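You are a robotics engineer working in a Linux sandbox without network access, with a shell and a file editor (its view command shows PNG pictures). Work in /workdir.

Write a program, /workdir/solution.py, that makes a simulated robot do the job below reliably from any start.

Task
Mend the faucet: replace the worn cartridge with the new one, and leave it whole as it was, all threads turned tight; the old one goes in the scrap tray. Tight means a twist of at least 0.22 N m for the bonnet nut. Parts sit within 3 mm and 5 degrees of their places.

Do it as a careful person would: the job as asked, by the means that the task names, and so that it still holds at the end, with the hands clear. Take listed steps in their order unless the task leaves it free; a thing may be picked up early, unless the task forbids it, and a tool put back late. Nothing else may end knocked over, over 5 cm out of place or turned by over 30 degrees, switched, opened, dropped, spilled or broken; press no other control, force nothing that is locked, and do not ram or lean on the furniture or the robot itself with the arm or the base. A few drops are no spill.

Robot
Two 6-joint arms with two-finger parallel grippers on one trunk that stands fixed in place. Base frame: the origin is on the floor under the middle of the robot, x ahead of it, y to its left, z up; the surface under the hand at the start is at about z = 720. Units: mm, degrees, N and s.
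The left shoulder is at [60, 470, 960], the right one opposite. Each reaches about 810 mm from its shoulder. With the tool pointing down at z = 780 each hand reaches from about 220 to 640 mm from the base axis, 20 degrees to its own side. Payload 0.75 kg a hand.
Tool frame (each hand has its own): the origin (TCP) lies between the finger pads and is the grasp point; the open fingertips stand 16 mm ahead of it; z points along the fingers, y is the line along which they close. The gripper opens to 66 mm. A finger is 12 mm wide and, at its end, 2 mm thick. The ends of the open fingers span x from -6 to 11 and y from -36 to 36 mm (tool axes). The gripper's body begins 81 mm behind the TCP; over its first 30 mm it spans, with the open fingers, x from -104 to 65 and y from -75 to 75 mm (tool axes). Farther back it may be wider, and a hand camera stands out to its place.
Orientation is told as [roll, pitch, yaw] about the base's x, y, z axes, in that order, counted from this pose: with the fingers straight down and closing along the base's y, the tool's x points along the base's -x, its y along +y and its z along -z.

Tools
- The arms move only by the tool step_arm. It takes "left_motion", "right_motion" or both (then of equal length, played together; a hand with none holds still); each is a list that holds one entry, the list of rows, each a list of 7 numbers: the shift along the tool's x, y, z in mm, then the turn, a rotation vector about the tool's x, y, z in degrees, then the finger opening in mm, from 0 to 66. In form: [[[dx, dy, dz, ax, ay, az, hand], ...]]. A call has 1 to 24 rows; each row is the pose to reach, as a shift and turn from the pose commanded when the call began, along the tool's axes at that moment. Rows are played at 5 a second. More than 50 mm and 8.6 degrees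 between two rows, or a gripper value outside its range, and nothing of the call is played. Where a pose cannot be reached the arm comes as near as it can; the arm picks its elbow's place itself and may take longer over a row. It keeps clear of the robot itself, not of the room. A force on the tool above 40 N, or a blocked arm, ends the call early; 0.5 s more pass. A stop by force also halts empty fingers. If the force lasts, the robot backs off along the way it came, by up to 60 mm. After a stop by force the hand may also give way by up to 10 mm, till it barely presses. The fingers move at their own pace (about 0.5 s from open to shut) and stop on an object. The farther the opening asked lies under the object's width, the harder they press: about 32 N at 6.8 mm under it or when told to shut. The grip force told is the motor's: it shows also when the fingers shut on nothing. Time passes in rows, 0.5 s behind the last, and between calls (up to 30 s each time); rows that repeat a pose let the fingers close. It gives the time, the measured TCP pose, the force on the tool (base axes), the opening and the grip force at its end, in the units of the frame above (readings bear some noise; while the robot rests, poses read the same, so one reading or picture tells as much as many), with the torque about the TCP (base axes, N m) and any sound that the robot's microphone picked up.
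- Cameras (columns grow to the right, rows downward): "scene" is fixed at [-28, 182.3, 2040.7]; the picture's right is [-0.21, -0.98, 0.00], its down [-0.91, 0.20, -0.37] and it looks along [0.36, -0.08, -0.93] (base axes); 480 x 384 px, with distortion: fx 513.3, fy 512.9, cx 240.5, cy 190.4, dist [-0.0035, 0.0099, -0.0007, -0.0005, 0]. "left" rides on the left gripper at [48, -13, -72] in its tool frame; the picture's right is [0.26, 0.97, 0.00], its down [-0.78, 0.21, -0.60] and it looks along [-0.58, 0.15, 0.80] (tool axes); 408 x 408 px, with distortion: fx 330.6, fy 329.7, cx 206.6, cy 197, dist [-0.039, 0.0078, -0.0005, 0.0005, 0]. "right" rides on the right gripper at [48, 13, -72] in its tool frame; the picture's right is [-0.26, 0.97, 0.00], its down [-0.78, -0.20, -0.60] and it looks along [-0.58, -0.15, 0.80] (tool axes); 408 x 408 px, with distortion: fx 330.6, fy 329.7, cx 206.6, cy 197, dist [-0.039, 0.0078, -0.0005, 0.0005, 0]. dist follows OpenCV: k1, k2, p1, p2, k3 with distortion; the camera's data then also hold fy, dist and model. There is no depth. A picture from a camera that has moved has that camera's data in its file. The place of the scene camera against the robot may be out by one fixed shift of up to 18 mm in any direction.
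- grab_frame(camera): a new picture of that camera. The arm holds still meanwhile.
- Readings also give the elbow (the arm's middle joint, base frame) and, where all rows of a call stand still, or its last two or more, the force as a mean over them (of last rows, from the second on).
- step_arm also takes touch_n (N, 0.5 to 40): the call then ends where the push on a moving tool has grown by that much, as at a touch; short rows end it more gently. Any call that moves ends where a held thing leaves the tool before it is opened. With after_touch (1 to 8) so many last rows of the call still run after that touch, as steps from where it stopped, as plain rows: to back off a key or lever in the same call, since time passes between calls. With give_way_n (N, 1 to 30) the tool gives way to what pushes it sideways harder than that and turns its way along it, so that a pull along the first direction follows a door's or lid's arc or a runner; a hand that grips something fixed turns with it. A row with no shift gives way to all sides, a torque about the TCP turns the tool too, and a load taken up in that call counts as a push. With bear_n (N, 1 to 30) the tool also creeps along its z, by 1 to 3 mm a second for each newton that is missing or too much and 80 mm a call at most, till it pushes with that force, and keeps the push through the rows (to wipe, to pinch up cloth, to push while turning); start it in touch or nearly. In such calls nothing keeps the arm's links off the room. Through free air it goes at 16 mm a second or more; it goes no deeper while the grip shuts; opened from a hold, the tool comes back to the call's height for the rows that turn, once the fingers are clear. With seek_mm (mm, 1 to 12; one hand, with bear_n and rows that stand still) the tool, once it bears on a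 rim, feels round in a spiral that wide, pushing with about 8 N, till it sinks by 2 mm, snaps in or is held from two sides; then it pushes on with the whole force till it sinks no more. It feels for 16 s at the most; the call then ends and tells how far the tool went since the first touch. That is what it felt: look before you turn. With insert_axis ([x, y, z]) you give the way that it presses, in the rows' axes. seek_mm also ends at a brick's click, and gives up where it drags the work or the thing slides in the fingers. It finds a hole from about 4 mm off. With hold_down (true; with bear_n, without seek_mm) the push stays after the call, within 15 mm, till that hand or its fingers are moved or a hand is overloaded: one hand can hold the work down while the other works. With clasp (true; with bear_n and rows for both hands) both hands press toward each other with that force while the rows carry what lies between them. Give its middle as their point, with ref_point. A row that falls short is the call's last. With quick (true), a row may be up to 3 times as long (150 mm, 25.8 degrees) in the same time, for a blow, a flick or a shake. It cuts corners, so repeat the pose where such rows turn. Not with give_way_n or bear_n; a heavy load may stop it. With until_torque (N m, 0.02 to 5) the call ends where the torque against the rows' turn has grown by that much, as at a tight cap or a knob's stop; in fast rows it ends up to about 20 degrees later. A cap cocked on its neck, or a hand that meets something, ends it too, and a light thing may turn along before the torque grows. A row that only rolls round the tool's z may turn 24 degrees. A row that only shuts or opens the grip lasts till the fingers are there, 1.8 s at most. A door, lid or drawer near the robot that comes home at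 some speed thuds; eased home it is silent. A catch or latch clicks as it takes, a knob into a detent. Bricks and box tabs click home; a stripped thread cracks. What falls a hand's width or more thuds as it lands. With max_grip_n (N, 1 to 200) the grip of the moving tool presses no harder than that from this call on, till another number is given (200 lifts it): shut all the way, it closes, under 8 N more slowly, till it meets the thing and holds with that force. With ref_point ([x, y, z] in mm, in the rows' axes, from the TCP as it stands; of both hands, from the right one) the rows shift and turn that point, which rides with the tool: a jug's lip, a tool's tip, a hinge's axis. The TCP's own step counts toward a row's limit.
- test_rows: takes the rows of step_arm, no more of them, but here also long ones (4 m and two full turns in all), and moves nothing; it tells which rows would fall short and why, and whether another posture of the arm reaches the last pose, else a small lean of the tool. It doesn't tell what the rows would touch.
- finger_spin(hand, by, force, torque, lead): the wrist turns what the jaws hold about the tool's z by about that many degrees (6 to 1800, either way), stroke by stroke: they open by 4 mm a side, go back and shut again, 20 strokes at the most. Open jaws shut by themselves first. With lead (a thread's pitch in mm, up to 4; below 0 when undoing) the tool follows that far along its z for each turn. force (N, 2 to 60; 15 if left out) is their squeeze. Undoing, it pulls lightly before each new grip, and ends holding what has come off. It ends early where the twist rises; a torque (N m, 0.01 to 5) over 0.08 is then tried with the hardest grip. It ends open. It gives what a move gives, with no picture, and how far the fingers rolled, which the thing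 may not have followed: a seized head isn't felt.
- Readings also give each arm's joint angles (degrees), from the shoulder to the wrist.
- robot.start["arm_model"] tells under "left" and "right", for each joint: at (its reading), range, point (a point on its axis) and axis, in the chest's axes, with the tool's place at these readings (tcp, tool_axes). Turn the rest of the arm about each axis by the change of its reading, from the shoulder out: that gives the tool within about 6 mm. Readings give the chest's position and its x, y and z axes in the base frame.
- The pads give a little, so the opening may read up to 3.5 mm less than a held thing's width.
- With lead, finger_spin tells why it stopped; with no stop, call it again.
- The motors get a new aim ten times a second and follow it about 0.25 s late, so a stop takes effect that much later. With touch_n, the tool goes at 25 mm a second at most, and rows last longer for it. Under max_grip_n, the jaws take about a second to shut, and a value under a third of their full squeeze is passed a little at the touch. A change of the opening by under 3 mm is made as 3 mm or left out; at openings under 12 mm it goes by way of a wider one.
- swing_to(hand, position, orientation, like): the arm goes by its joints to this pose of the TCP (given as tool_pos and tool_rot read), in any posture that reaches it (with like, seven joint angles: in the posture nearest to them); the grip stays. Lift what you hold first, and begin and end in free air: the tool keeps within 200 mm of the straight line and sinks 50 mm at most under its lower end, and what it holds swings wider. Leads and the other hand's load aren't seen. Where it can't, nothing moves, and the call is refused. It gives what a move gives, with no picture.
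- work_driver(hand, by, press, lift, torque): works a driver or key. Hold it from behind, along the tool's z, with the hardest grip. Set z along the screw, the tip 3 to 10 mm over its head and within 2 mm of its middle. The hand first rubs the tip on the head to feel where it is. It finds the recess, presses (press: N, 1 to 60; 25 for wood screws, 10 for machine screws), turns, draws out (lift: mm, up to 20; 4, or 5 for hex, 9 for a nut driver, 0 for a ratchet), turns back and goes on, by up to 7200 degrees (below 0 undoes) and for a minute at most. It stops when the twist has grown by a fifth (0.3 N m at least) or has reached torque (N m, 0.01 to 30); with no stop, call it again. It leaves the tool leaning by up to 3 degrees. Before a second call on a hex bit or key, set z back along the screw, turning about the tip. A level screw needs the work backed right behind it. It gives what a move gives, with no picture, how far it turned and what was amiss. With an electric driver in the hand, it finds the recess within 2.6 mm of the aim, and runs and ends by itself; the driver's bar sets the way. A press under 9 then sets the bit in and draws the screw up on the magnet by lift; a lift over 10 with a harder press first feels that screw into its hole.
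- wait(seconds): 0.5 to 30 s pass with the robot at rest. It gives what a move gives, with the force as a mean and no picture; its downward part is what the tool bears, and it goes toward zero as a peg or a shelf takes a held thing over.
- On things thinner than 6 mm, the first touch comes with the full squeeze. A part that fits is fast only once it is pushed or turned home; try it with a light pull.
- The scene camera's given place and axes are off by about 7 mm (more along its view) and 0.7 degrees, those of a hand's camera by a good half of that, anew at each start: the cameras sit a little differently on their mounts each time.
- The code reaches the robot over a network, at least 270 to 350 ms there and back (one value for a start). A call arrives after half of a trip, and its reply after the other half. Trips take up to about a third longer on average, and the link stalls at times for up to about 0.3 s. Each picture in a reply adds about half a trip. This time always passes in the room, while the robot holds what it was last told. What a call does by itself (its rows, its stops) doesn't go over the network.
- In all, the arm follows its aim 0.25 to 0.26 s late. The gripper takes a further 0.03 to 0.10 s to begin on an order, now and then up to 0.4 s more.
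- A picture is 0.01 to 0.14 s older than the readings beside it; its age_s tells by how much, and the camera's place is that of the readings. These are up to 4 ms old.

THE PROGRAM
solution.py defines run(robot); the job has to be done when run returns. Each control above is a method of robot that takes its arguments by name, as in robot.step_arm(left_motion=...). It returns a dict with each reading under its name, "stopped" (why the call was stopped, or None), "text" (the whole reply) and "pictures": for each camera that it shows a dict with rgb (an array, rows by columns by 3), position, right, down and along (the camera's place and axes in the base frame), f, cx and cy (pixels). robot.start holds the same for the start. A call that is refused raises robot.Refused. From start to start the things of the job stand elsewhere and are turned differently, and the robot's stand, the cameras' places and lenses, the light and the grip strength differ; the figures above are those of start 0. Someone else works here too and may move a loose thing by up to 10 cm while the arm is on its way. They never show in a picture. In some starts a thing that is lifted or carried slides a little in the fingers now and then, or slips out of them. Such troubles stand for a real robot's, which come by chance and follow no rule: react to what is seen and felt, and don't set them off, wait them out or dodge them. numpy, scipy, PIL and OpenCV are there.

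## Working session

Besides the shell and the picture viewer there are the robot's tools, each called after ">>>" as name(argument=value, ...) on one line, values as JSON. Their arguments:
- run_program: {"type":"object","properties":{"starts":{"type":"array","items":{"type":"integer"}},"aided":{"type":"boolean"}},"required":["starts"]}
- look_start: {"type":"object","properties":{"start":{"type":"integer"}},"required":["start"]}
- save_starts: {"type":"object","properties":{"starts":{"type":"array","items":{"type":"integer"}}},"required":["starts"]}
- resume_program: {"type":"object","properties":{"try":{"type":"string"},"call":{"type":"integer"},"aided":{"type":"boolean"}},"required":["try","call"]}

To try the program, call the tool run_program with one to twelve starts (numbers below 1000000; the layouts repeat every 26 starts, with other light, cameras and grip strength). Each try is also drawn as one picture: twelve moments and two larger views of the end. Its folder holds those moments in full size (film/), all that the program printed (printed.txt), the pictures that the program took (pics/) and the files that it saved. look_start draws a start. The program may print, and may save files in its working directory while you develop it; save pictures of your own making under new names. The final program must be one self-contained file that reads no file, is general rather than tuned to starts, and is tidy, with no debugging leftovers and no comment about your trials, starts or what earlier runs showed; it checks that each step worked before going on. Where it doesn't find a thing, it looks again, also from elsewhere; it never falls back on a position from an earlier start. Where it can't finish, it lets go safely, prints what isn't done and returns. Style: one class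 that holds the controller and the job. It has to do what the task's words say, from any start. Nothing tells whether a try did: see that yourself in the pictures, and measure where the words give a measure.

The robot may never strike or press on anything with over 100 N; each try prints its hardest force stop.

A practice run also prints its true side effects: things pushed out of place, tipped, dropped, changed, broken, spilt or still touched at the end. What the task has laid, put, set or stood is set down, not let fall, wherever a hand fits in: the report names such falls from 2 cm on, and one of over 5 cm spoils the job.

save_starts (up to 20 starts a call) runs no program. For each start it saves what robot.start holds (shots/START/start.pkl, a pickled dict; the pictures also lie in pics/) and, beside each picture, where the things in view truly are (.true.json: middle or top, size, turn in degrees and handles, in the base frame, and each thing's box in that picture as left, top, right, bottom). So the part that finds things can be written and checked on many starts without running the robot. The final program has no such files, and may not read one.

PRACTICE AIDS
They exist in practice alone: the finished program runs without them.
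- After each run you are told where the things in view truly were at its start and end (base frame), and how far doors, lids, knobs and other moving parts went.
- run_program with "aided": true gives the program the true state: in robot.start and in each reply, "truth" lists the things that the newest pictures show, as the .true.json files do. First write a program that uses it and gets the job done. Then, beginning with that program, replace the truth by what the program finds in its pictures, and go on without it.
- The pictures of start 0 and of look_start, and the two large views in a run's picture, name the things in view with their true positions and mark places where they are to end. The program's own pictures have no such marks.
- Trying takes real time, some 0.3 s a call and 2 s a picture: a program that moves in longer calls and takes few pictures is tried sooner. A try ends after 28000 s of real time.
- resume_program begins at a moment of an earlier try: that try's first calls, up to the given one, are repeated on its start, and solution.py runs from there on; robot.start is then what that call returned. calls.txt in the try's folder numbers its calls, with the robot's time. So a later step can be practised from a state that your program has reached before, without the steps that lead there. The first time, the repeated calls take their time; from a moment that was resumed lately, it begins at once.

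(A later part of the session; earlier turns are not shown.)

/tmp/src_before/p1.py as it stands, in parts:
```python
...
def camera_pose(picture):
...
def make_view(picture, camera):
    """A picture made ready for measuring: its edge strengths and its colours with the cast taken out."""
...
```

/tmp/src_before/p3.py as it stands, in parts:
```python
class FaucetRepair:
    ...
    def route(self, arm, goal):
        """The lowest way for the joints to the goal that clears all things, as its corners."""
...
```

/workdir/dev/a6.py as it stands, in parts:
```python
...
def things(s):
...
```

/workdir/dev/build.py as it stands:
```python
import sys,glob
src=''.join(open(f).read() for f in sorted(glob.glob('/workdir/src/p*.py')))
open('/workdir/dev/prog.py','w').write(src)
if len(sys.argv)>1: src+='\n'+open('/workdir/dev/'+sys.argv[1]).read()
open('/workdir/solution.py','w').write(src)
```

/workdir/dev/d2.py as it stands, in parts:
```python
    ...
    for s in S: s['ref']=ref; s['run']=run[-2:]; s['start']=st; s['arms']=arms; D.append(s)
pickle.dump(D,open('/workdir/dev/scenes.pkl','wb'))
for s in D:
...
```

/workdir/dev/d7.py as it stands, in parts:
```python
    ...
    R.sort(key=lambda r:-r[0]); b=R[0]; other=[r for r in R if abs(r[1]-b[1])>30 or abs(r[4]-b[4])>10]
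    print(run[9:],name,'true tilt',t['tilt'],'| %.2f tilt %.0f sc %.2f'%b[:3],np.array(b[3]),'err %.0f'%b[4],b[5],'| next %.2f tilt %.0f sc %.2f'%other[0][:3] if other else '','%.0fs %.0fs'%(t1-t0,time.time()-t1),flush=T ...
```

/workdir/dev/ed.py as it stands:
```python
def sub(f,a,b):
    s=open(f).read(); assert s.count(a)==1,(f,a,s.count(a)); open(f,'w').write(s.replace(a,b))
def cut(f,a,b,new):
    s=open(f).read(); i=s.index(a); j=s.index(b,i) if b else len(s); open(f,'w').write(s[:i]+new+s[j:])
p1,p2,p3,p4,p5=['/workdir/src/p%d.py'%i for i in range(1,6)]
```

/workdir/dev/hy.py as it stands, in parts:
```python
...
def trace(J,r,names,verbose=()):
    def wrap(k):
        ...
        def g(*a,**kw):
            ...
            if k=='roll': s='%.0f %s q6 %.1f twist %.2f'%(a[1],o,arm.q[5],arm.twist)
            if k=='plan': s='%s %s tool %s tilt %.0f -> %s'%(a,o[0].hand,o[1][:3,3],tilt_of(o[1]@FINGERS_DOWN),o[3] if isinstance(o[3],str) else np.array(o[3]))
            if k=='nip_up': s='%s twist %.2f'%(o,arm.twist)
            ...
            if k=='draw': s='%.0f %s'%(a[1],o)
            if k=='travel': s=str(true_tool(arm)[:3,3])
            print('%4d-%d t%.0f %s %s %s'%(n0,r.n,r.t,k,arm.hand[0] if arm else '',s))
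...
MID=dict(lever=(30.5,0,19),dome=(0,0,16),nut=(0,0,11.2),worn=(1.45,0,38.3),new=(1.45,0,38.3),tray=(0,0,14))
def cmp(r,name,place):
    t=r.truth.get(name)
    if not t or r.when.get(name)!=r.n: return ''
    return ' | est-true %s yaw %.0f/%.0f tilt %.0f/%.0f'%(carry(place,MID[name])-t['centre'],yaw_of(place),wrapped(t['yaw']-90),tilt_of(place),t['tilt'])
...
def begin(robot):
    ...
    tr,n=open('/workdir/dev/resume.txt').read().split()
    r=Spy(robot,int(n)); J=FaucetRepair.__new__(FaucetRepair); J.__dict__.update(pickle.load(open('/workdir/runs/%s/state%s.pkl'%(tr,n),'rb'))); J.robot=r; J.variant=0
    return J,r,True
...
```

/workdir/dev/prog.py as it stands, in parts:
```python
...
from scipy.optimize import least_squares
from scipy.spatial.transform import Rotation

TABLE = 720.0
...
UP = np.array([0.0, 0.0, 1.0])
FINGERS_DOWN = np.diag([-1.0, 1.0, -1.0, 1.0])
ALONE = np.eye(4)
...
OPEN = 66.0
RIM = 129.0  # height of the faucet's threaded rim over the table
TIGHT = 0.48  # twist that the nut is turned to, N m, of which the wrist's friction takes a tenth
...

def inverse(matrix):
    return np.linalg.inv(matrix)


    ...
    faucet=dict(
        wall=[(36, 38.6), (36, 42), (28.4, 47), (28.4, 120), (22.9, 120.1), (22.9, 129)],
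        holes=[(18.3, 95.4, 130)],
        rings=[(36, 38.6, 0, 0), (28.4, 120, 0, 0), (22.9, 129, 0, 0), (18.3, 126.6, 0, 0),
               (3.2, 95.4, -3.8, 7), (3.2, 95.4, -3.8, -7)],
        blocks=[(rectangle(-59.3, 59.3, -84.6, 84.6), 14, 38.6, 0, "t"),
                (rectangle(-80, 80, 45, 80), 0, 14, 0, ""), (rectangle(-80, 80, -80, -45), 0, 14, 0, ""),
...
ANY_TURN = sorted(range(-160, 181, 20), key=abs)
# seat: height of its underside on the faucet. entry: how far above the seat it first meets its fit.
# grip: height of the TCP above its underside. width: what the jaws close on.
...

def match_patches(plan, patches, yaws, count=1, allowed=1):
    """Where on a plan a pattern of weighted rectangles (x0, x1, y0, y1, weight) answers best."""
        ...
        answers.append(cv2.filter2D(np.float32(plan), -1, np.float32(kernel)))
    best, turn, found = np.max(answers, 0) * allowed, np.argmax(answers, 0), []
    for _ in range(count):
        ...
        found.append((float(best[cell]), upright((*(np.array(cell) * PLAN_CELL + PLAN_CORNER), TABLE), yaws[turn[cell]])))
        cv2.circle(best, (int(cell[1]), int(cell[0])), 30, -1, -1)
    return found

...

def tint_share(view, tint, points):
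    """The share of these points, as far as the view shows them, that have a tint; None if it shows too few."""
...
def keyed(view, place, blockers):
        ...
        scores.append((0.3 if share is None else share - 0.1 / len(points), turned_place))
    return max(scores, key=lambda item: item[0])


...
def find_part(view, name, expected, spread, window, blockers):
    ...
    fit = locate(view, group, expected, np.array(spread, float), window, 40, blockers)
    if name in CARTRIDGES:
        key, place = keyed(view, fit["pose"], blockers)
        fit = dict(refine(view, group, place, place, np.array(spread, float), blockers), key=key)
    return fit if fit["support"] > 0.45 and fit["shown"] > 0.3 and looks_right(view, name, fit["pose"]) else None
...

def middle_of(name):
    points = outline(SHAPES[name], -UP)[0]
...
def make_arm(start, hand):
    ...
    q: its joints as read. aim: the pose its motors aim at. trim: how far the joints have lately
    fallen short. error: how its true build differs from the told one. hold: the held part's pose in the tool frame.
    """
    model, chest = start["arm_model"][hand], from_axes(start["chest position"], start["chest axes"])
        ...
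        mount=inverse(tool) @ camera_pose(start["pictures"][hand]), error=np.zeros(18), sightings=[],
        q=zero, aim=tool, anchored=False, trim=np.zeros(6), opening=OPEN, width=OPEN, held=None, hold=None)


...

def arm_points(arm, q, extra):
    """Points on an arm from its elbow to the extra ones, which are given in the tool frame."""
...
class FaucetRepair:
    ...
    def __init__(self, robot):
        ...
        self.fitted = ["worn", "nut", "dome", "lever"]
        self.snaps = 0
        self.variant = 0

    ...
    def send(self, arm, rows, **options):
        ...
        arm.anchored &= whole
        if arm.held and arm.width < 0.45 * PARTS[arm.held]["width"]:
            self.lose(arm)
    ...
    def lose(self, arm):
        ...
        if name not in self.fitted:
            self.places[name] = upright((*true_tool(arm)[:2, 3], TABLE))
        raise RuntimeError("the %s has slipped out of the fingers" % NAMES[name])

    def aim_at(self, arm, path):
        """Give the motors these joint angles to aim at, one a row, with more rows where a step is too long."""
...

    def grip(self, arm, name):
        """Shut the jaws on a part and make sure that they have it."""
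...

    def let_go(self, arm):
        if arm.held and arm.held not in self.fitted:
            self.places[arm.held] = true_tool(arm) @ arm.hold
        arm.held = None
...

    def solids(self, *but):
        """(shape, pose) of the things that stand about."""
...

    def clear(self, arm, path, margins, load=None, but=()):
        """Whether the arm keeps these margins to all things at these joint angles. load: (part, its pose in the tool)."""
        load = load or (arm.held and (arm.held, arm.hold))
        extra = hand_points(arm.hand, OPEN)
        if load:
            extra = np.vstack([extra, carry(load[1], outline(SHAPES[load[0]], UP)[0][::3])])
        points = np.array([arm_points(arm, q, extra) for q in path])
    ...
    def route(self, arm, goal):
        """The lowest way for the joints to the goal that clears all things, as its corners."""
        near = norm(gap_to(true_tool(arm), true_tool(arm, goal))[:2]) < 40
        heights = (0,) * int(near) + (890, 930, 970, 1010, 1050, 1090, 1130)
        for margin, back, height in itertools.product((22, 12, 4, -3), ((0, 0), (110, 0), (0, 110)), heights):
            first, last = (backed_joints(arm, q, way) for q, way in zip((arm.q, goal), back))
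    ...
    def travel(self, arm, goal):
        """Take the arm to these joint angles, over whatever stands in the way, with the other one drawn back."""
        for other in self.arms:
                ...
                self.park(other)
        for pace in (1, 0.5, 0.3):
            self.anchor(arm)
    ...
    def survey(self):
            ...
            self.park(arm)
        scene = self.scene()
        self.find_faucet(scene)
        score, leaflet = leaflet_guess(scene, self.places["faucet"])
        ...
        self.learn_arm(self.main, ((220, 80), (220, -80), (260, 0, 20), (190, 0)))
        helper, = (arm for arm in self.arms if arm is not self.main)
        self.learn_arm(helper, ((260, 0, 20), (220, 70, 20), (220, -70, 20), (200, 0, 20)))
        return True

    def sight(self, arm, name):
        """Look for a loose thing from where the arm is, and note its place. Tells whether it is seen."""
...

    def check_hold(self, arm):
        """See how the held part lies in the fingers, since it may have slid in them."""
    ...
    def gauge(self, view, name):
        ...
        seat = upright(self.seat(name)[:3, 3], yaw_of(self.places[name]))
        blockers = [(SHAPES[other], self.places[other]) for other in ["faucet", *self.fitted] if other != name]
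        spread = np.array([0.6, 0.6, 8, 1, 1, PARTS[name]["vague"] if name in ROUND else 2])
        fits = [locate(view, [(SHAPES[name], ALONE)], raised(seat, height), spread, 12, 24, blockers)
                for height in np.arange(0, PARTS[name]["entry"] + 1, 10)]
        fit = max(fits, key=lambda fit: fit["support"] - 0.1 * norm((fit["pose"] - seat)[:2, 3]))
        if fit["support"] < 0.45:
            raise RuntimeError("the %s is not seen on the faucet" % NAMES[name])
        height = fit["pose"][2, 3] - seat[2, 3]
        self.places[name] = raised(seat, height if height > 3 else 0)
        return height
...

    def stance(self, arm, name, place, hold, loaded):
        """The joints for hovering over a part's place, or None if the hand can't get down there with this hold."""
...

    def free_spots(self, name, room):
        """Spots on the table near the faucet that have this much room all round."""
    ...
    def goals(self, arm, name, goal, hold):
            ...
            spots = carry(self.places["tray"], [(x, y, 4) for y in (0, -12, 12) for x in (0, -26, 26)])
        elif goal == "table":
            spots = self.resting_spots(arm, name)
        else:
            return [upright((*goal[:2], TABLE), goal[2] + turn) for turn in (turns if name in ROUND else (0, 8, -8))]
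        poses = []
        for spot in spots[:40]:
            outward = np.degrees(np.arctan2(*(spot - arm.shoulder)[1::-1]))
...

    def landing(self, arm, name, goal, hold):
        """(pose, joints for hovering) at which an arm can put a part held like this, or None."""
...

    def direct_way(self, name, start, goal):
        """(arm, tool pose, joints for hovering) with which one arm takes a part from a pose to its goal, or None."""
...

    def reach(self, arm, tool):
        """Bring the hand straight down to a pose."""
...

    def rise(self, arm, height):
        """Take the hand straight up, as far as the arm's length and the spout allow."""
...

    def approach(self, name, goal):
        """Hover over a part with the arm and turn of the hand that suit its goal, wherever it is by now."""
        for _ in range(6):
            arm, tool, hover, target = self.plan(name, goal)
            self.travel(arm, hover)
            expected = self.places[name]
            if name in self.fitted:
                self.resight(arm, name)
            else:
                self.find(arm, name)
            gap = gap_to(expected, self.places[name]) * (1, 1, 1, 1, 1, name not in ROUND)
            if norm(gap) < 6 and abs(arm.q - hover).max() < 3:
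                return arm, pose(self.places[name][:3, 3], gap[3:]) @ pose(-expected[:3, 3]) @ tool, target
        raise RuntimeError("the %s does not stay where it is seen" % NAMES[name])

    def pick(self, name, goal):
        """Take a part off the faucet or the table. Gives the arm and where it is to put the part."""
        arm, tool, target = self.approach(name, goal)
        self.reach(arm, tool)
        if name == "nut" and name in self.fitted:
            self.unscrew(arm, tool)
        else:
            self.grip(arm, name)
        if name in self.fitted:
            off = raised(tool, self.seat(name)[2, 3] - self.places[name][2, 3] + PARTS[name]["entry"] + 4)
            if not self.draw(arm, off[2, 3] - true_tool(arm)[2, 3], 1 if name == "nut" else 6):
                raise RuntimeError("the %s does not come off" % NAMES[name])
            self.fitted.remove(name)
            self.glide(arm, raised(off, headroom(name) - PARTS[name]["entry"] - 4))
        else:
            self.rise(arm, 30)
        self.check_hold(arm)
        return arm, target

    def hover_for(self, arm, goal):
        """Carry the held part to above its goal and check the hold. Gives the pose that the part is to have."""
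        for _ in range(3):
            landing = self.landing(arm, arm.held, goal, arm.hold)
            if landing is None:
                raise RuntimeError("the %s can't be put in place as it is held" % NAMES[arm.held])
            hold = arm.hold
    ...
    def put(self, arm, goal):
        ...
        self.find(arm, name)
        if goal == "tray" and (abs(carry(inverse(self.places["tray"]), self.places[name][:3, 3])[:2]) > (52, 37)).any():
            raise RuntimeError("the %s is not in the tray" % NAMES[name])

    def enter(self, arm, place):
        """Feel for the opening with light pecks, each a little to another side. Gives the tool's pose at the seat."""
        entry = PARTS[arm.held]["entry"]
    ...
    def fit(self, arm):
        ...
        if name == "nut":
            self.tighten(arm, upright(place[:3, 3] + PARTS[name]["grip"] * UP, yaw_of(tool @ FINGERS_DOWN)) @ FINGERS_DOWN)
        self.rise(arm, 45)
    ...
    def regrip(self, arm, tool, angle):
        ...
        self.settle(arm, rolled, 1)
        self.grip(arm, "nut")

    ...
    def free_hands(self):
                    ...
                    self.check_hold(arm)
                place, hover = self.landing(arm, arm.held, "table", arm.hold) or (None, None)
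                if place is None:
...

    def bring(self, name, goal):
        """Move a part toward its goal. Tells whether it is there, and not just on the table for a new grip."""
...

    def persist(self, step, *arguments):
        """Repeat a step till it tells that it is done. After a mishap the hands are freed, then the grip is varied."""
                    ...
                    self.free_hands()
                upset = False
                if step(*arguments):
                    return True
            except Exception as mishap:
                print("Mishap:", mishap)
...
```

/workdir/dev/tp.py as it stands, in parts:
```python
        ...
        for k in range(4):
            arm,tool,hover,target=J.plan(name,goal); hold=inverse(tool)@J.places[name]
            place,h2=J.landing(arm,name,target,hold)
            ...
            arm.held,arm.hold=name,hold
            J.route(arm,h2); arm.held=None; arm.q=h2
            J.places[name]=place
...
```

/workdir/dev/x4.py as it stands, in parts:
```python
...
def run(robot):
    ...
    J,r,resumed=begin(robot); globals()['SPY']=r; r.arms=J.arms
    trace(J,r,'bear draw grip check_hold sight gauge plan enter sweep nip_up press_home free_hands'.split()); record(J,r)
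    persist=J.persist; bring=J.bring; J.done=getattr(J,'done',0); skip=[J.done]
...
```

```bash
cd /workdir/dev; cat > /tmp/e.py <<'E'
from ed import *
# ---- p1
sub(p1,"from scipy.spatial.transform import Rotation","from scipy.spatial.distance import cdist\nfrom scipy.spatial.transform import Rotation")
sub(p1,"RIM = 129.0  #","SLAB = 38.6  # height of the slab that the faucet stands on\nRIM = 129.0  #")
sub(p1,"wall=[(36, 38.6), (36, 42)","wall=[(36, SLAB), (36, 42)")
sub(p1,"rings=[(36, 38.6, 0, 0)","rings=[(36, SLAB, 0, 0)")
sub(p1,"14, 38.6, 0,","14, SLAB, 0,")
sub(p1,'''def inverse(matrix):''','''def tipping(direction, onto):
    """The shortest turn that takes one direction onto another."""
    return pose(turn=Rotation.align_vectors([onto], [direction])[0].as_rotvec(degrees=True))


def inverse(matrix):''')
cut(p1,"# seat: height of its underside","NAMES = ",'''UPRIGHT, LYING, OVERTURNED = (0, 0, 1), (1, 0, 0), (0, 0, -1)
# seat: height of its underside on the faucet. entry: how far above the seat it first meets its fit.
# vague: how little its own turn is known. top: height and opening at which the fingertips can press it home.
# grips: for each of its directions that can be up when it rests, the ways to take it:
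# (place of the TCP, width that the jaws close on, turns of the hand with the best first).
CARTRIDGE_PART = dict(seat=94.5, entry=34.5, vague=25, top=(49.5, 16), grips={
    UPRIGHT: [((0, 0, 69), 12, (0, 90, -90, 180))],
    LYING: [((3.5, 0, 62), 12, (180,)), ((3.5, 0, 18), 36.5, (0, 180))]})
PARTS = dict(
    lever=dict(seat=153.0, entry=17.5, vague=8, top=(28.8, 0), grips={
        UPRIGHT: [((0, 0, 21), 43.6, (0, 25, -25, 180, 155, -155, 35, -35, 145, -145))],
        (0.08, 0, -0.997): [((0, 0, -1), 43.6, ANY_TURN)],
        (-0.16, 0.987, 0): [((56, 8.5, 28.2), 6, (0,))],
        (-0.16, -0.987, 0): [((56, -8.5, 28.2), 6, (0,))]}),
    dome=dict(seat=120.0, entry=12.5, vague=0.01, top=(31.3, 34), grips={
        UPRIGHT: [((0, 0, 25), 56.8, ANY_TURN)],
        OVERTURNED: [((0, 0, 4), 56.8, ANY_TURN)],
        LYING: [((8, 0, 13), 56.8, (0, 180))]}),
    nut=dict(seat=121.0, entry=11.0, vague=17, grips={
        UPRIGHT: [((0, 0, 21), 51, ANY_TURN)],
        OVERTURNED: [((0, 0, -2), 51, ANY_TURN)],
        LYING: [((8, 0, 6), 51, (0, 180))]}),
    worn=CARTRIDGE_PART,
    new=CARTRIDGE_PART)
NUT_GRIP, NUT_WIDTH, _ = PARTS["nut"]["grips"][UPRIGHT][0]
''')
sub(p1,"def match_patches(plan, patches, yaws, count=1, allowed=1):","def match_patches(plan, patches, yaws, count=1, apart=120):")
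sub(p1,"np.max(answers, 0) * allowed,","np.max(answers, 0),")
sub(p1,"(int(cell[1]), int(cell[0])), 30, -1, -1)","(int(cell[1]), int(cell[0])), int(apart / PLAN_CELL), -1, -1)")
sub(p1,'''def tint_share(''','''def changed_spots(view, earlier):
    """Spots on the table where something of a part's size has come or gone since an earlier view."""
    change = abs(np.log((view["colour"] + 0.1) / (earlier["colour"] + 0.1))).max(2)
    plan = plan_of(view, np.float32(change.clip(0.12, 0.5) - 0.12), TABLE + 18)
    found = match_patches(plan, framed(18, 18, 40, 0.3), [0], 14, 55)
    return [place[:3, 3] for strength, place in found if strength > 0.035]


def tint_share(''')
sub(p1,"    if name in CARTRIDGES:\n        key, place = keyed(view, fit[\"pose\"], blockers)\n        fit = dict(refine(view, group, place, place, np.array(spread, float), blockers), key=key)",
"    if name in CARTRIDGES and tilt_of(expected) < 1:\n        place = keyed(view, fit[\"pose\"], blockers)\n        fit = refine(view, group, place, place, np.array(spread, float), blockers)")
sub(p1,"    return max(scores, key=lambda item: item[0])\n","    return max(scores, key=lambda item: item[0])[1]\n")
cut(p1,"def middle_of(name",None,'''def body_of(name, place):
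    """Points all over a part at a pose."""
    return carry(place, outline(SHAPES[name], -UP)[0])


def middle_of(name, place):
    points = body_of(name, ALONE)
    return carry(place, (points.min(0) + points.max(0)) / 2)


def attitude(name, place):
    """Of the directions that can be up when a part rests, the one that is most nearly so at a pose."""
    return max(PARTS[name]["grips"], key=lambda up: place[2, :3] @ up)


def resting(name, up):
    """A part at rest on the level with one of its directions up, its middle over the origin."""
    place = tipping(up, UP)
    return pose(-np.r_[middle_of(name, place)[:2], body_of(name, place)[:, 2].min()]) @ place


def settled(name, place):
    """A pose as seen, rid of what is only noise: a slight lean, and the roll of a round thing on its side."""
    if tilt_of(place) < 9:
        return upright(place[:3, 3], yaw_of(place))
    if name != "lever":
        place = place @ pose(turn=np.degrees(np.arctan2(place[2, 1], place[2, 0])) * UP)
    up, middle = place[:3, :3] @ attitude(name, place), middle_of(name, place)
    return pose(middle) @ tipping(up, UP) @ pose(-middle) @ place if up[2] > 0.985 else place


def lying_poses(name, spot):
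    """For each way up, the poses at which a part may lie on the level about a spot."""
    return [[upright(spot, yaw) @ resting(name, up) for yaw in range(0, 90 if up[2] and name != "lever" else 360, 15)]
            for up in PARTS[name]["grips"]]


def perched_poses(name, seat):
    """For each degree of lean, the poses at which a part may have come to rest over its seat."""
    return [[raised(seat, height) @ pose(turn=carry(upright((0, 0, 0), toward), (0, lean, 0)))
             for height in np.linspace(0, PARTS[name]["entry"] + 12, 4) + lean / 4 for toward in range(0, 360, 45 if lean else 360)]
            for lean in (0, 20, 40)]


def likeliest(view, name, families, blockers):
    """Of each family of poses, the two that fit best when slid over the picture."""
    guesses, spread = [], np.array([0, 0, 2, 4, 4, 4 if name == "lever" else 15])
    for family in families:
        window = min(90, int(45 * view["focus"][0] / norm((family[0] - view["camera"])[:3, 3])))
        found = [best for place in family
                 for best in search(view, [(SHAPES[name], ALONE)], place, spread, window, 10, blockers)[:1]]
        guesses += [place for _, place in sorted(found, key=lambda item: -item[0])[:2]]
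    return guesses


def borne_out(views, name, guess, levels, blockers):
    """(score, pose): how well all the views agree on a part near a guess, resting on one of the levels if any are given."""
    spread, fits = np.array([4, 4, 4, 6, 6, 4 if name == "lever" else 20]), []
    for view in views:
        fits.append(locate(view, [(SHAPES[name], ALONE)], fits[0]["pose"] if fits else guess, spread, 10, 24, blockers))
    place, foot = fits[0]["pose"], body_of(name, fits[0]["pose"])[:, 2].min()
    doubt = min((abs(foot - level) for level in levels), default=0)
    doubt += norm(middle_of(name, place) - middle_of(name, fits[-1]["pose"]))
    score = np.mean([fit["support"] * min(1, 0.5 + fit["shown"]) for fit in fits]) - 0.01 * max(0, doubt - 6)
    return score * all(looks_right(view, name, place) for view in views), place


def headroom(name):
    """How far above its seat a part is clear of the faucet and its stem."""
    return PARTS[name]["entry"] + 12.5 if name in CARTRIDGES else max(30, 182 - PARTS[name]["seat"])


def grasps(name, up, exact, variant):
    """(pose of the tool in a part's frame, width) with one of its directions up; variant 0 has the best first.

    Exact work takes only those from straight above.
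    """
    tilts = (0,) if exact else (0, 10, -10, 18, -18, 26, -26, 36, -36, 48, -48)
    shifts = ((0, 0),) if exact or up != UPRIGHT or name not in CARTRIDGES else ((0, 0), (9, 0), (9, 7), (9, -7))
    return [(pose(point) @ tipping(UP, up) @ upright((lift - 10) * UP, turn) @ pose(turn=(lean, tilt, 0))
             @ pose(10 * UP, (180, 0, 0)), width)
            for (lift, lean), tilt, (point, width, turns) in itertools.product(shifts, tilts, PARTS[name]["grips"][up])
            for turn in np.roll(turns, -variant * (len(turns) // 4))]
''')
# ---- p2
sub(p2,"opening=OPEN, width=OPEN, held=None, hold=None)","opening=OPEN, width=OPEN,\n        held=None, hold=None, gripped=0.0)")
sub(p2,"error: how its true build differs from the told one. hold: the held part's pose in the tool frame.","error: how its true build differs from the told one. hold: the held part's pose in the tool frame.\n    gripped: the width at which the jaws took it.")
sub(p2,'''def arm_points(''','''def hand_sweep(hand, tool, width):
    """Points on a hand at a pose, both open and shut to a width."""
    return carry(tool, np.vstack([hand_points(hand, OPEN), hand_points(hand, width)[:72]]))


def arm_points(''')
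# ---- p3
sub(p3,"        self.snaps = 0\n","        self.lost = {}\n        self.first_scene = None\n        self.snaps = 0\n")
sub(p3,'arm.width < 0.45 * PARTS[arm.held]["width"]','arm.width < 0.45 * arm.gripped')
sub(p3,"            self.places[name] = upright((*true_tool(arm)[:2, 3], TABLE))\n","            self.mislay(name, true_tool(arm))\n")
sub(p3,'''    def aim_at(''','''    def mislay(self, name, last):
        """Note that a part has to be searched for, and where it was last."""
        self.lost[name] = last[:3, 3]
        self.places.pop(name, None)
        if name in self.fitted:
            self.fitted.remove(name)

    def aim_at(''')
cut(p3,"    def grip(","    def let_go",'''    def grip(self, arm, name, tool, width):
        """Shut the jaws on a part, from about the planned pose of the tool, and make sure that they have it."""
        self.set_jaws(arm, 0)
        if not -4.5 < arm.width - width < 2.5:
            raise RuntimeError("the fingers have missed the " + NAMES[name])
        arm.held, arm.hold, arm.gripped = name, inverse(true_tool(arm)) @ self.places[name], arm.width
        arm.hold[1, 3] = (inverse(tool) @ self.places[name])[1, 3]

''')
sub(p3,"    def solids(self, *but):",'''    def partner(self, arm):
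        return self.arms[arm is self.arms[0]]

    def solids(self, *but):''')
sub(p3,"def clear(self, arm, path, margins, load=None, but=()):","def clear(self, arm, path, margins, load=None, but=(), opening=None):")
sub(p3,"extra = hand_points(arm.hand, OPEN)","extra = hand_points(arm.hand, opening or arm.width)")
sub(p3,"carry(load[1], outline(SHAPES[load[0]], UP)[0][::3])","body_of(*load)[::3]")
cut(p3,"        near = norm(gap_to(true_tool(arm), true_tool(arm, goal))","        for margin, back",'''        ends = true_tool(arm)[:3, 3], true_tool(arm, goal)[:3, 3]
        lowest = max(ends[0][2], ends[1][2], TABLE + 130)
        heights = [0] * int(norm((ends[0] - ends[1])[:2]) < 40) + [lowest + more for more in (0, 10, 20, 35, 55, 85, 125, 175, 235)]
''')
cut(p3,'''        """Take the arm to these joint angles, over''',"        for pace in",'''        """Take the arm to these joint angles, over whatever stands in the way, with an idle other one drawn back."""
        if not self.partner(arm).held and not np.allclose(goal, self.berth(arm)):
            self.park(self.partner(arm))
''')
# ---- p4
sub(p4,"        scene = self.scene()\n","        self.first_scene = scene = self.scene()\n")
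sub(p4,"        helper, = (arm for arm in self.arms if arm is not self.main)\n        self.learn_arm(helper,","        self.learn_arm(self.partner(self.main),")
cut(p4,"    def sight(self","    def check_hold",'''    def blockers(self, *but):
        """The faucet and the parts on it, which may hide things."""
        return [(SHAPES[name], self.places[name]) for name in ["faucet", *self.fitted] if name not in but]

    def sight(self, arm, name):
        """Look for a loose thing from where the arm is, and note its place. Tells whether it is seen."""
        view, expected, blockers = self.look(arm), self.places[name], self.blockers()
        if arm.held:
            mask(view, project(view, body_of(arm.held, true_tool(arm) @ arm.hold)))
        standing, turn = tilt_of(expected) < 20 and expected[2, 3] < TABLE + 22, PARTS[name]["vague"] if name in PARTS else 5
        if standing and tilt_of(expected) < 1:
            expected = upright((*expected[:2, 3], TABLE), yaw_of(expected))
        spread = (6, 6, 1.5, 0.5, 0.5, turn) if expected[2, 3] == TABLE else (4, 4, 4, 3, 3, turn)
        fit = find_part(view, name, expected, spread, 20, blockers)
        if standing and (fit is None or fit["support"] < 0.6):
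            fits = [find_part(view, name, guess, (6, 6, 1.5, 0.5, 0.5, turn), 12, blockers)
                    for guess in standing_guesses(view, name, expected[:2, 3], blockers)]
            fit = max(filter(None, fits + [fit]), key=lambda fit: fit["support"], default=None)
        if fit:
            self.places[name] = settled(name, fit["pose"])
        return fit is not None

    def find(self, arm, name):
        """Look for a loose thing from where the arm is, then from higher up and from other sides."""
        if self.sight(arm, name):
            return
        for distance, side in ((300, 0), (340, 80), (340, -80)):
            if self.face(arm, self.places[name][:3, 3], distance, side) and self.sight(arm, name):
                return
        if name in PARTS:
            self.mislay(name, self.places[name])
        raise RuntimeError("the %s is not to be seen" % NAMES[name])

    def identify(self, name, spot):
        """Look at a spot from two sides for a part that lies there any way up. Gives (score, pose)."""
        arm, perched = min(self.arms, key=lambda arm: norm(spot - arm.shoulder)), spot[2] > TABLE + SLAB
        by_slab = (abs(carry(inverse(self.places["faucet"]), spot)[:2]) < (95, 120)).all()
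        levels = [] if perched else [TABLE, TABLE + SLAB][:1 + by_slab]
        views, fits, blockers = [], [(0, None)], self.blockers()
        for distance, side in ((230, 0), (210, 80), (210, -80), (200, 150)):
            if not self.face(arm, spot + 15 * UP, distance, side + 40 * self.variant):
                continue
            views.insert(0, self.look(arm))
            families = perched_poses(name, self.seat(name)) if perched else [
                family for level in levels for family in lying_poses(name, (*spot[:2], level))]
            guesses = likeliest(views[0], name, families, blockers) + [place for score, place in fits[:3] if score]
            fits = [borne_out(views, name, guess, levels, blockers) for guess in guesses]
            fits = sorted([fit for fit in fits if not self.taken(middle_of(name, fit[1]))] + [(0, None)], key=lambda fit: -fit[0])
            if len(views) == 2 or fits[0][0] < 0.42:
                break
            spot = np.r_[middle_of(name, fits[0][1])[:2], spot[2]]
        return fits[0]

    def taken(self, point, within=25):
        """Whether another loose part is known to be about a point."""
        return any(norm(point - middle_of(name, place)) < within
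                   for name, place in self.places.items() if name in PARTS and name not in self.fitted)

    def seek(self, name):
        """Search for a lost part where the scene has changed, on the faucet, and round where it was. Tells whether it is found."""
        for arm in self.arms:
            self.park(arm)
        last, top = self.lost[name], self.places["faucet"][:3, 3] + RIM * UP
        spots = sorted(changed_spots(self.scene(), self.first_scene) + [top],
                       key=lambda spot: norm((spot - last)[:2]) + 400 * self.taken(spot, 50))
        spots += [np.array([last[0] + x, last[1] + y, TABLE]) for x, y in itertools.product((0, -80, 80), repeat=2)]
        best = (0, None)
        for spot in spots:
            best = max(best, self.identify(name, spot), key=lambda fit: fit[0])
            if best[0] > 0.57:
                break
        del self.lost[name]
        if best[0] < 0.45:
            return False
        self.places[name] = place = settled(name, best[1])
        if tilt_of(place) < 1 and norm((place - self.seat(name))[:2, 3]) < 5:
            self.fitted.append(name)
        for other in [other for other in self.places if other in NAMES and other not in [name, *self.fitted]]:
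            if norm((self.places[other] - place)[:3, 3]) < 170:
                self.find(min(self.arms, key=lambda arm: norm(place[:3, 3] - arm.shoulder)), other)
        return True

''')
sub(p4,'''        blockers = [(SHAPES[other], self.places[other]) for other in ["faucet", *self.fitted] if other != name]
''','')
sub(p4,"spread, 12, 24, blockers)\n                for height","spread, 12, 24, self.blockers(name))\n                for height")
sub(p4,'''        if fit["support"] < 0.45:
            raise RuntimeError("the %s is not seen on''','''        if fit["support"] < 0.45:
            if self.variant:
                self.mislay(name, seat)
            raise RuntimeError("the %s is not seen on''')
cut(p4,"    def stance(","    def free_spots",'''    def stance(self, arm, name, place, hold, loaded, margin=7, opening=OPEN):
        """The joints for hovering over a part's place, or None if the hand can't get down there with this hold."""
        tool, on_faucet = place @ inverse(hold), place[2, 3] > TABLE + 80
        path = [joints_for(arm, tool)]
        for height in (10, 30, 50):
            path.append(None if path[-1] is None else joints_for(arm, raised(tool, height), path[-1]))
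        if path[-1] is None:
            return None
        points = hand_points(arm.hand, opening)
        if (carry(tool, points)[:, 2] - 12 * (points[:, 2] < -50)).min() < min(body_of(name, place)[:, 2].min(), TABLE + 5):
            return None
        but = (name, "faucet", *self.fitted) if on_faucet else (name, "table")
        if not self.clear(arm, path, margin, (name, hold) if loaded else None, but, opening):
            return None
        if on_faucet:
            return joints_for(arm, raised(tool, headroom(name)), path[-1])
        return path[-1]

''')
sub(p4,'''        elif goal == "table":
            spots = self.resting_spots(arm, name)''','''        elif goal in ("table", "aside"):
            spots = self.resting_spots(arm, name)''')
cut(p4,"        poses = []\n        for spot in spots[:40]","    def landing",'''        rest = resting(name, attitude(name, FINGERS_DOWN @ hold)) if goal == "aside" else ALONE
        if tilt_of(rest @ inverse(hold) @ FINGERS_DOWN) > 66:
            return []
        yaw = yaw_of(FINGERS_DOWN @ hold @ inverse(rest))
        return [upright(spot, np.degrees(np.arctan2(*(spot - arm.shoulder)[1::-1])) + yaw + turn) @ rest
                for spot in spots[:40] for turn in turns]

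''')
cut(p4,"    def direct_way(",None,'''    def meeting(self, giver, name, hold):
        """How the other hand can take a part the right way up out of a hold, or None.

        Gives the joints of the giver, those of the taker just short of the part, and the taker's grasp.
        """
        taker, choices = self.partner(giver), grasps(name, UPRIGHT, False, self.variant)
        theirs = hand_sweep(giver.hand, inverse(hold), 10)
        rooms = [cdist(theirs, hand_sweep(taker.hand, grasp, width)).min() for grasp, width in choices]
        choices = [choice for room, choice in sorted(zip(rooms, choices), key=lambda item: -min(item[0], 25)) if room > 12]
        toward = (taker.shoulder - giver.shoulder) / norm(taker.shoulder - giver.shoulder)
        spots = itertools.product((160, 220, 280, 340), (400, 340, 460), (0, -100, 100))
        for (z, x, y), (grasp, width) in itertools.product(spots, choices[:4]):
            facing = tipping((inverse(hold) - grasp)[:3, 2], toward)
            places = [pose((x, y, TABLE + z), roll * toward) @ facing for roll in range(0, 360, 30)]
            for place in sorted(places, key=lambda place: round((place @ grasp)[2, 2], 1))[:8]:
                giving, taking = joints_for(giver, place @ inverse(hold)), joints_for(taker, place @ grasp)
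                if giving is None or taking is None:
                    continue
                clear_of, short_of = (joints_for(arm, true_tool(arm, q) @ pose(-way * UP), q)
                                      for arm, q, way in ((giver, giving, 75), (taker, taking, 60)))
                if (clear_of is not None and short_of is not None and self.clear(giver, [giving, clear_of], 28, (name, hold), [name])
                        and self.clear(taker, [taking, short_of], 28, but=[name])):
                    return giving, short_of, grasp, width
        return None

    def direct_way(self, name, start, goal, margin=7):
        """How one arm takes a part from a pose to a goal, or None.

        The goal may also be the other "hand", a spot "aside" as the part lies, or (x, y, yaw) on the table.
        """
        up = attitude(name, start)
        if name in ROUND and abs(start[2, 2]) > 0.999:
            start = upright(start[:3, 3], yaw_of(self.places["faucet"])) @ tipping(up, UP)
        exact = name in self.fitted or goal == "faucet"
        arms = [self.main] if exact else sorted(self.arms, key=lambda arm: norm(start[:3, 3] - arm.shoulder))
        for (grasp, width), arm in itertools.product(grasps(name, up, exact, self.variant), arms):
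            hold, opening = inverse(grasp), OPEN if up == UPRIGHT else min(OPEN, width + 16)
            hover = self.stance(arm, name, start, hold, False, margin, opening)
            if hover is not None and (self.meeting(arm, name, hold) if goal == "hand" else self.landing(arm, name, goal, hold)):
                return SimpleNamespace(arm=arm, tool=start @ grasp, width=width, opening=opening, hover=hover, goal=goal)
        return None

    def way_by_table(self, name, start, goal, margin):
        """How to take a part to a spot on the table from which it can be taken on to its goal, or None."""
        spots = self.free_spots(name, 48) if self.direct_way(name, start, "table", margin) else np.zeros((0, 3))
        shared = np.max([norm(spots - arm.shoulder, 1) for arm in self.arms], 0) + 2 * (290 - spots[:, 0]).clip(0)
        for spot, yaw in itertools.product(spots[np.argsort(shared)][:30], range(0, 360, 45)):
            way = self.direct_way(name, upright(spot, yaw), goal) and self.direct_way(name, start, (*spot[:2], yaw), margin)
            if way:
                return way
        return None

    def plan(self, name, goal):
        """The next move of a part toward its goal. One that has fallen over is first stood up."""
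        start = self.places[name]
        for margin in (7, 2, -2):
            if tilt_of(start) < 1:
                way = self.direct_way(name, start, goal, margin) or self.way_by_table(name, start, goal, margin)
            else:
                ways = (self.direct_way(name, start, step, margin) for step in ("table", "hand", "aside"))
                way = next(filter(None, ways), None)
            if way:
                return way
        raise RuntimeError("neither arm can bring the %s to the %s" % (NAMES[name], goal))
''')
# ---- p5
cut(p5,"    def reach(","    def rise",'''    def reach(self, arm, tool, back=UP):
        """Bring the hand straight to a pose, from above or from another side."""
        for stop, within in ((pose(22 * back) @ tool, 2), (tool, 1)):
            self.glide(arm, stop)
            self.settle(arm, stop, within)

''')
cut(p5,"    def approach(","    def hover_for",'''    def approach(self, name, goal):
        """Hover over a part with the arm and turn of the hand that suit its goal, wherever it is by now."""
        for _ in range(6):
            way = self.plan(name, goal)
            self.travel(way.arm, way.hover)
            expected = self.places[name]
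            if name in self.fitted:
                self.resight(way.arm, name)
            else:
                self.find(way.arm, name)
            seen = turned_like(name, self.places[name], expected)
            if norm(between(expected, seen)) < 6 and abs(way.arm.q - way.hover).max() < 3:
                way.tool = seen @ inverse(expected) @ way.tool
                return way
        raise RuntimeError("the %s does not stay where it is seen" % NAMES[name])

    def pick(self, name, goal):
        """Take a part off the faucet or the table. Gives the arm and where it is to put the part."""
        way = self.approach(name, goal)
        arm, tool, height = way.arm, way.tool, self.places[name][2, 3]
        arm.opening = way.opening
        self.reach(arm, tool)
        if name == "nut" and name in self.fitted:
            self.unscrew(arm, tool)
        else:
            self.grip(arm, name, tool, way.width)
        if name in self.fitted:
            off = raised(tool, self.seat(name)[2, 3] - height + PARTS[name]["entry"] + 4)
            if not self.draw(arm, off[2, 3] - true_tool(arm)[2, 3], 1 if name == "nut" else 6):
                raise RuntimeError("the %s does not come off" % NAMES[name])
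            self.fitted.remove(name)
            self.glide(arm, raised(off, headroom(name) - PARTS[name]["entry"] - 4))
        else:
            self.rise(arm, 60 if height > TABLE + 80 else 30)
        before = arm.hold
        self.check_hold(arm)
        sunk = (true_tool(arm) @ (before - arm.hold))[2, 3]
        if sunk > 4:
            self.rise(arm, int(sunk) + 4)
        return arm, way.goal

    def hand_over(self, giver):
        """Pass the held part to the other hand, which takes it the right way up. Gives that arm."""
        name, taker = giver.held, self.partner(giver)
        meeting = self.meeting(giver, name, giver.hold)
        if meeting is None:
            raise RuntimeError("the other hand can't take the %s as it is held" % NAMES[name])
        giving, taking, grasp, width = meeting
        self.travel(giver, giving)
        self.check_hold(giver)
        self.travel(taker, taking)
        expected = true_tool(giver) @ giver.hold
        fit = find_part(self.look(taker), name, expected, (5, 5, 5, 3, 3, PARTS[name]["vague"]), 35, ())
        if fit is None:
            raise RuntimeError("the %s is not seen in the other hand" % NAMES[name])
        self.places[name], tool = fit["pose"], turned_like(name, fit["pose"], expected) @ grasp
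        try:
            self.reach(taker, tool, -tool[:3, 2])
            self.grip(taker, name, tool, width)
        finally:
            idle = giver if taker.held else taker
            self.let_go(idle)
            self.glide(idle, true_tool(idle) @ pose(-70 * UP))
        return taker

''')
sub(p1,'''def lying_poses(''','''def turned_like(name, place, other):
    """A part's pose with the turn about its own axis taken from another pose, where that turn doesn't matter."""
    free = name in ROUND or (name in CARTRIDGES and tilt_of(other) > 1)
    return place @ pose(turn=free * yaw_of(inverse(place) @ other) * UP)


def lying_poses(''')
cut(p5,'''        if goal == "tray" and (abs(carry''',"\n    def enter","")
sub(p5,'upright(place[:3, 3] + PARTS[name]["grip"] * UP,','upright(place[:3, 3] + NUT_GRIP,')
sub(p5,'self.grip(arm, "nut")','self.grip(arm, "nut", rolled, NUT_WIDTH)')
cut(p5,"                place, hover = self.landing(arm, arm.held","                self.travel(arm, hover)",'''                landings = (self.landing(arm, arm.held, goal, arm.hold) for goal in ("table", "aside"))
                place, hover = next(filter(None, landings), (None, None))
                if place is None:
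                    raise RuntimeError("there is no place to set the %s down" % NAMES[arm.held])
''')
cut(p5,"    def bring(","    def persist",'''    def laid(self, name, goal):
        """Whether a part lies in the tray, or stands on the table, as the goal asks."""
        place = self.places[name]
        in_tray = (abs(middle_of(name, inverse(self.places["tray"]) @ place) - 25 * UP) < (52, 37, 25)).all()
        standing = tilt_of(place) < 1 and place[2, 3] < TABLE + 22
        return goal == ("tray" if in_tray else "table" if standing else None)

    def bring(self, name, goal):
        """Move a part toward its goal. Tells whether it is there, and not just on the table for a new grip."""
        if self.laid(name, goal):
            return True
        arm, step = self.pick(name, goal)
        if step == "faucet":
            self.fit(arm)
        elif step == "hand":
            self.put(self.hand_over(arm), "table")
        else:
            self.put(arm, step)
        return step == "faucet" or self.laid(name, goal)

''')
sub(p5,'''                upset = False
''','''                upset = False
                if not all(self.seek(name) for name in list(self.lost)):
                    return False
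''')
E
PYTHONPATH=. python /tmp/e.py; python build.py; python -c "import prog"; grep -n "hand_points(hand, width)" -A10 prog.py | head -5
```

```text
816:def hand_points(hand, width):
817-    """Points on the fingers, the gripper's body, the camera and the wrist, in the tool frame."""
818-    fingers = [(x, side * y, z) for side in (-1, 1) for z in (16, 5, -10, -25, -40, -60)
819-               for x in (-2 - 0.36 * (16 - z), 3, 8 + 0.2 * (16 - z)) for y in (width / 2, width / 2 + 2 + 0.44 * (16 - z))]
820-    body = [(x, y, z) for x in np.linspace(-104, 65, 10) for y in np.linspace(-75, 75, 9) for z in (-81, -111)]
```

```bash
cd /workdir/dev; cat > /tmp/e.py <<'E'
from ed import *
sub(p3,"self.places[arm.held] = true_tool(arm) @ arm.hold","self.places[arm.held] = settled(arm.held, true_tool(arm) @ arm.hold)")
sub('tp.py',"arm,tool,hover,target=J.plan(name,goal);","w=J.plan(name,goal); arm,tool,hover,target=w.arm,w.tool,w.hover,w.goal;")
sub('tp.py',"            J.route(arm,h2); arm.held=None;","            cs=J.route(arm,h2); up=true_tool(arm,cs[2])[2,3]-max(true_tool(arm,cs[0])[2,3],true_tool(arm,cs[-1])[2,3]); out.append('+%d'%up); arm.held=None;")
sub('hy.py',"""(a,o[0].hand,o[1][:3,3],tilt_of(o[1]@FINGERS_DOWN),o[3] if isinstance(o[3],str) else np.array(o[3]))""","""(a,o.arm.hand,o.tool[:3,3],tilt_of(o.tool@FINGERS_DOWN),o.goal if isinstance(o.goal,str) else np.array(o.goal))""")
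sub('hy.py',"""            if k=='travel':""","""            if k=='identify': s='%s at %s score %.2f'%(a[0],a[1],o[0])+(cmp(r,a[0],o[1],5) if o[1] is not None else '')
            if k=='seek': s='%s %s %s'%(a[0],o,J.fitted)
            if k=='travel':""")
sub('hy.py',"def cmp(r,name,place):","def cmp(r,name,place,age=0):")
sub('hy.py',"r.when.get(name)!=r.n: return","r.when.get(name)<r.n-age: return")
sub('x4.py',"press_home free_hands","press_home free_hands identify seek hand_over")
sub('hy.py',"J.robot=r; J.variant=0","J.robot=r; J.variant=0")
E
PYTHONPATH=. python /tmp/e.py; python build.py
cat > d9.py <<'E'
from ds import *
S=pickle.load(open('/workdir/dev/scenes.pkl','rb'))
print(type(S),len(S),S[0].keys())
for s in S:
    name=s['name']; t=s['truth'][name]; v,r=[make_view(p,camera_pose(p)) for p in (s['pic'],s['ref'])]
    sp=changed_spots(v,r); last=s['at'][:3,3]
    taken=lambda p:any(norm(p-middle_of(n,q))<50 for n,q in s['places'].items() if n in PARTS and n not in s['fitted'])
    sp.sort(key=lambda p:norm((p-last)[:2])+400*taken(p))
    e=[norm(p[:2]-t['centre'][:2]) for p in sp]
    print(name,np.int32(t['centre']),len(sp),'rank',np.argmin(e),'err %.0f'%min(e),np.int32(sp[np.argmin(e)][:2]-t['centre'][:2]))
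E
OMP_NUM_THREADS=1 python d9.py & OMP_NUM_THREADS=1 python tp.py > /tmp/tp.txt; wait; cat /tmp/tp.txt
```

```text
<class 'list'> 41 dict_keys(['n', 'name', 'at', 'pic', 'truth', 'places', 'fitted', 'ref', 'run', 'start', 'arms'])
lever [ 135 -146   62] 3 rank 2 err 54 [ 47 -26]
dome [ 403  120  857] 3 rank 1 err 47 [-45  12]
new [ 263   72  739] 11 rank 2 err 10 [-9 -4]
worn [ 407  415  738] 14 rank 6 err 30 [ 19 -23]
new [ 337   36  759] 14 rank 0 err 4 [ 1 -4]
nut [ 261  476  731] 14 rank 0 err 20 [ -3 -20]
dome [ 420  472  736] 14 rank 1 err 18 [-14  12]
lever [ 301  179  734] 14 rank 0 err 34 [ 29  17]
lever [ 490  151  893] 2 rank 0 err 449 [-56 445]
new [ 355    9  739] 4 rank 1 err 8 [ 7  3]
lever [ 636  260  734] 8 rank 4 err 26 [ 26   4]
dome [ 420   50  857] 8 rank 0 err 23 [-14  18]
new [ 536   51  759] 10 rank 0 err 25 [-22 -11]
worn [ 643   51  759] 10 rank 5 err 19 [ -1 -19]
new [513 -25 738] 13 rank 1 err 13 [-11  -7]
nut [ 445  475  731] 14 rank 0 err 23 [  1 -23]
dome [ 518  226  736] 14 rank 0 err 26 [  0  26]
lever [ 359  377  734] 12 rank 1 err 24 [-17 -17]
lever [241 -62  56] 3 rank 2 err 31 [-31  -2]
dome [ 403  120  857] 3 rank 1 err 33 [-33  -4]
new [ 598   16  739] 6 rank 2 err 27 [ 24  12]
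worn [ 721  179  759] 12 rank 4 err 16 [  5 -15]
new [ 414   52  759] 12 rank 0 err 119 [-64 100]
nut [ 365  319  731] 12 rank 0 err 6 [ 5 -3]
dome [ 389  244  736] 13 rank 2 err 17 [ 17   0]
lever [ 472  422  739] 12 rank 1 err 24 [-22  10]
worn [ 434  339  739] 11 rank 6 err 1 [ 0  1]
new [476 -46 736] 14 rank 1 err 6 [ 2 -6]
nut [ 410  381  731] 14 rank 0 err 9 [-8 -5]
dome [ 527  241  736] 14 rank 2 err 18 [-13 -13]
lever [ 192  334  734] 14 rank 6 err 15 [ -6 -14]
worn [434 -30 736] 14 rank 5 err 16 [-16  -2]
new [490 -51 738] 14 rank 1 err 26 [-12  23]
nut [ 309  276  731] 14 rank 1 err 22 [-15  16]
dome [ 450  272  736] 14 rank 2 err 20 [20 -4]
lever [ 318  361  788] 14 rank 0 err 14 [ -4 -13]
lever [416 -43 737] 14 rank 6 err 8 [ 6 -5]
dome [ 520  150  857] 14 rank 0 err 89 [ 42 -78]
new [ 415   14  737] 14 rank 1 err 2 [-1  2]
lever [ 390   51  893] 3 rank 0 err 649 [ -56 -647]
new [ 260  109  737] 6 rank 1 err 10 [10 -1]
0 17.5s +0 lever/l[-125 -200] +9 dome/l[-150  -99] +0 nut/l[ -50 -150] FAIL neither arm can bring the worn cartridge to the tray
1 17.4s +0 lever/l[-125 -200] +9 dome/l[-175  -50] +0 nut/l[ -50 -150] FAIL neither arm can bring the worn cartridge to the tray
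2 21.0s +0 lever/l[ -25 -275] +0 dome/l[175 -50] +0 nut/l[ 174 -175] FAIL neither arm can bring the worn cartridge to the tray
3 6.1s +0 lever/l[-125 -200] +9 dome/l[-175  -50] +0 nut/l[ -50 -150] FAIL neither arm can bring the worn cartridge to the tray
4 9.2s +0 lever/l[ -75 -200] +0 dome/l[ -50 -350] +0 nut/l[  74 -275] FAIL neither arm can bring the worn cartridge to the tray
5 0.9s +9 lever/r[-50 150] +9 dome/r[-100  250] +9 nut/r[-150  375] +9 worn/r[   9  290] +9 new/r +0 nut/r +9 dome/r +9 lever/r
6 16.4s +0 lever/l[-100 -200] +9 dome/l[-150  -25] +9 nut/l[-149 -124] FAIL neither arm can bring the worn cartridge to the tray
7 15.7s +0 lever/l[ -75 -200] +0 dome/l[ -50 -350] +0 nut/l[  74 -275] FAIL neither arm can bring the worn cartridge to the tray
8 18.1s +0 lever/l[ -75 -200] +0 dome/l[ -50 -350] +0 nut/l[  74 -275] FAIL neither arm can bring the worn cartridge to the tray
9 17.4s +0 lever/l[ -75 -200] +0 dome/l[ -50 -350] +0 nut/l[  74 -275] FAIL neither arm can bring the worn cartridge to the tray
10 14.9s +0 lever/l[ -75 -174] +9 dome/l[-150  -25] +9 nut/l[-149 -124] FAIL neither arm can bring the worn cartridge to the tray
11 10.6s +0 lever/l[-100 -200] +9 dome/l[-150  -25] +9 nut/l[-149 -124] FAIL neither arm can bring the worn cartridge to the tray
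12 17.7s +0 lever/l[ -50 -225] +0 dome/l[   0 -375] +0 nut/l[ 124 -250] FAIL neither arm can bring the worn cartridge to the tray
13 13.8s +34 lever/l[-175 -249] +9 dome/l[ -75 -150] +9 nut/l[-150   75] FAIL neither arm can bring the worn cartridge to the tray
14 14.4s +0 lever/l[ -25 -275] +0 dome/l[175 -50] +0 nut/l[ 174 -175] FAIL neither arm can bring the worn cartridge to the tray
15 26.6s +0 lever/l[-100 -249] +10 dome/l[ -49 -175] +34 nut/l[-174 -350] FAIL neither arm can bring the worn cartridge to the tray
16 17.2s +0 lever/l[ -50 -175] +10 dome/l[-175 -275] +0 nut/l[ -75 -250] FAIL neither arm can bring the worn cartridge to the tray
17 18.5s +0 lever/l[ -50 -225] +9 dome/l[-125 -350] +0 nut/l[  25 -400] FAIL neither arm can bring the worn cartridge to the tray
18 15.5s +0 lever/l[-125 -200] +9 dome/l[-150  -75] +0 nut/l[ -50 -150] FAIL neither arm can bring the worn cartridge to the tray
19 8.0s +0 lever/l[-100 -200] +9 dome/l[-150  -25] +9 nut/l[-149 -124] FAIL neither arm can bring the worn cartridge to the tray
20 10.7s +0 lever/l[ -75 -174] +9 dome/l[-175 -225] +0 nut/l[-174 -325] FAIL neither arm can bring the worn cartridge to the tray
21 12.0s +0 lever/l[ -25 -275] +0 dome/l[175 -50] +0 nut/l[ 174 -175] FAIL neither arm can bring the worn cartridge to the tray
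22 16.6s +0 lever/l[ -75 -200] +0 dome/l[ -50 -350] +0 nut/l[  74 -275] FAIL neither arm can bring the worn cartridge to the tray
23 27.8s +0 lever/l[ -75 -199] +9 dome/l[-175 -299] +9 nut/l[-150  -99] FAIL neither arm can bring the worn cartridge to the tray
24 17.7s +0 lever/l[-125 -200] +0 dome/l[ -50 -150] +9 nut/l[-150  -75] FAIL neither arm can bring the worn cartridge to the tray
25 13.5s +0 lever/l[ -25 -275] +0 dome/l[175 -50] +0 nut/l[ 174 -175] FAIL neither arm can bring the worn cartridge to the tray
```

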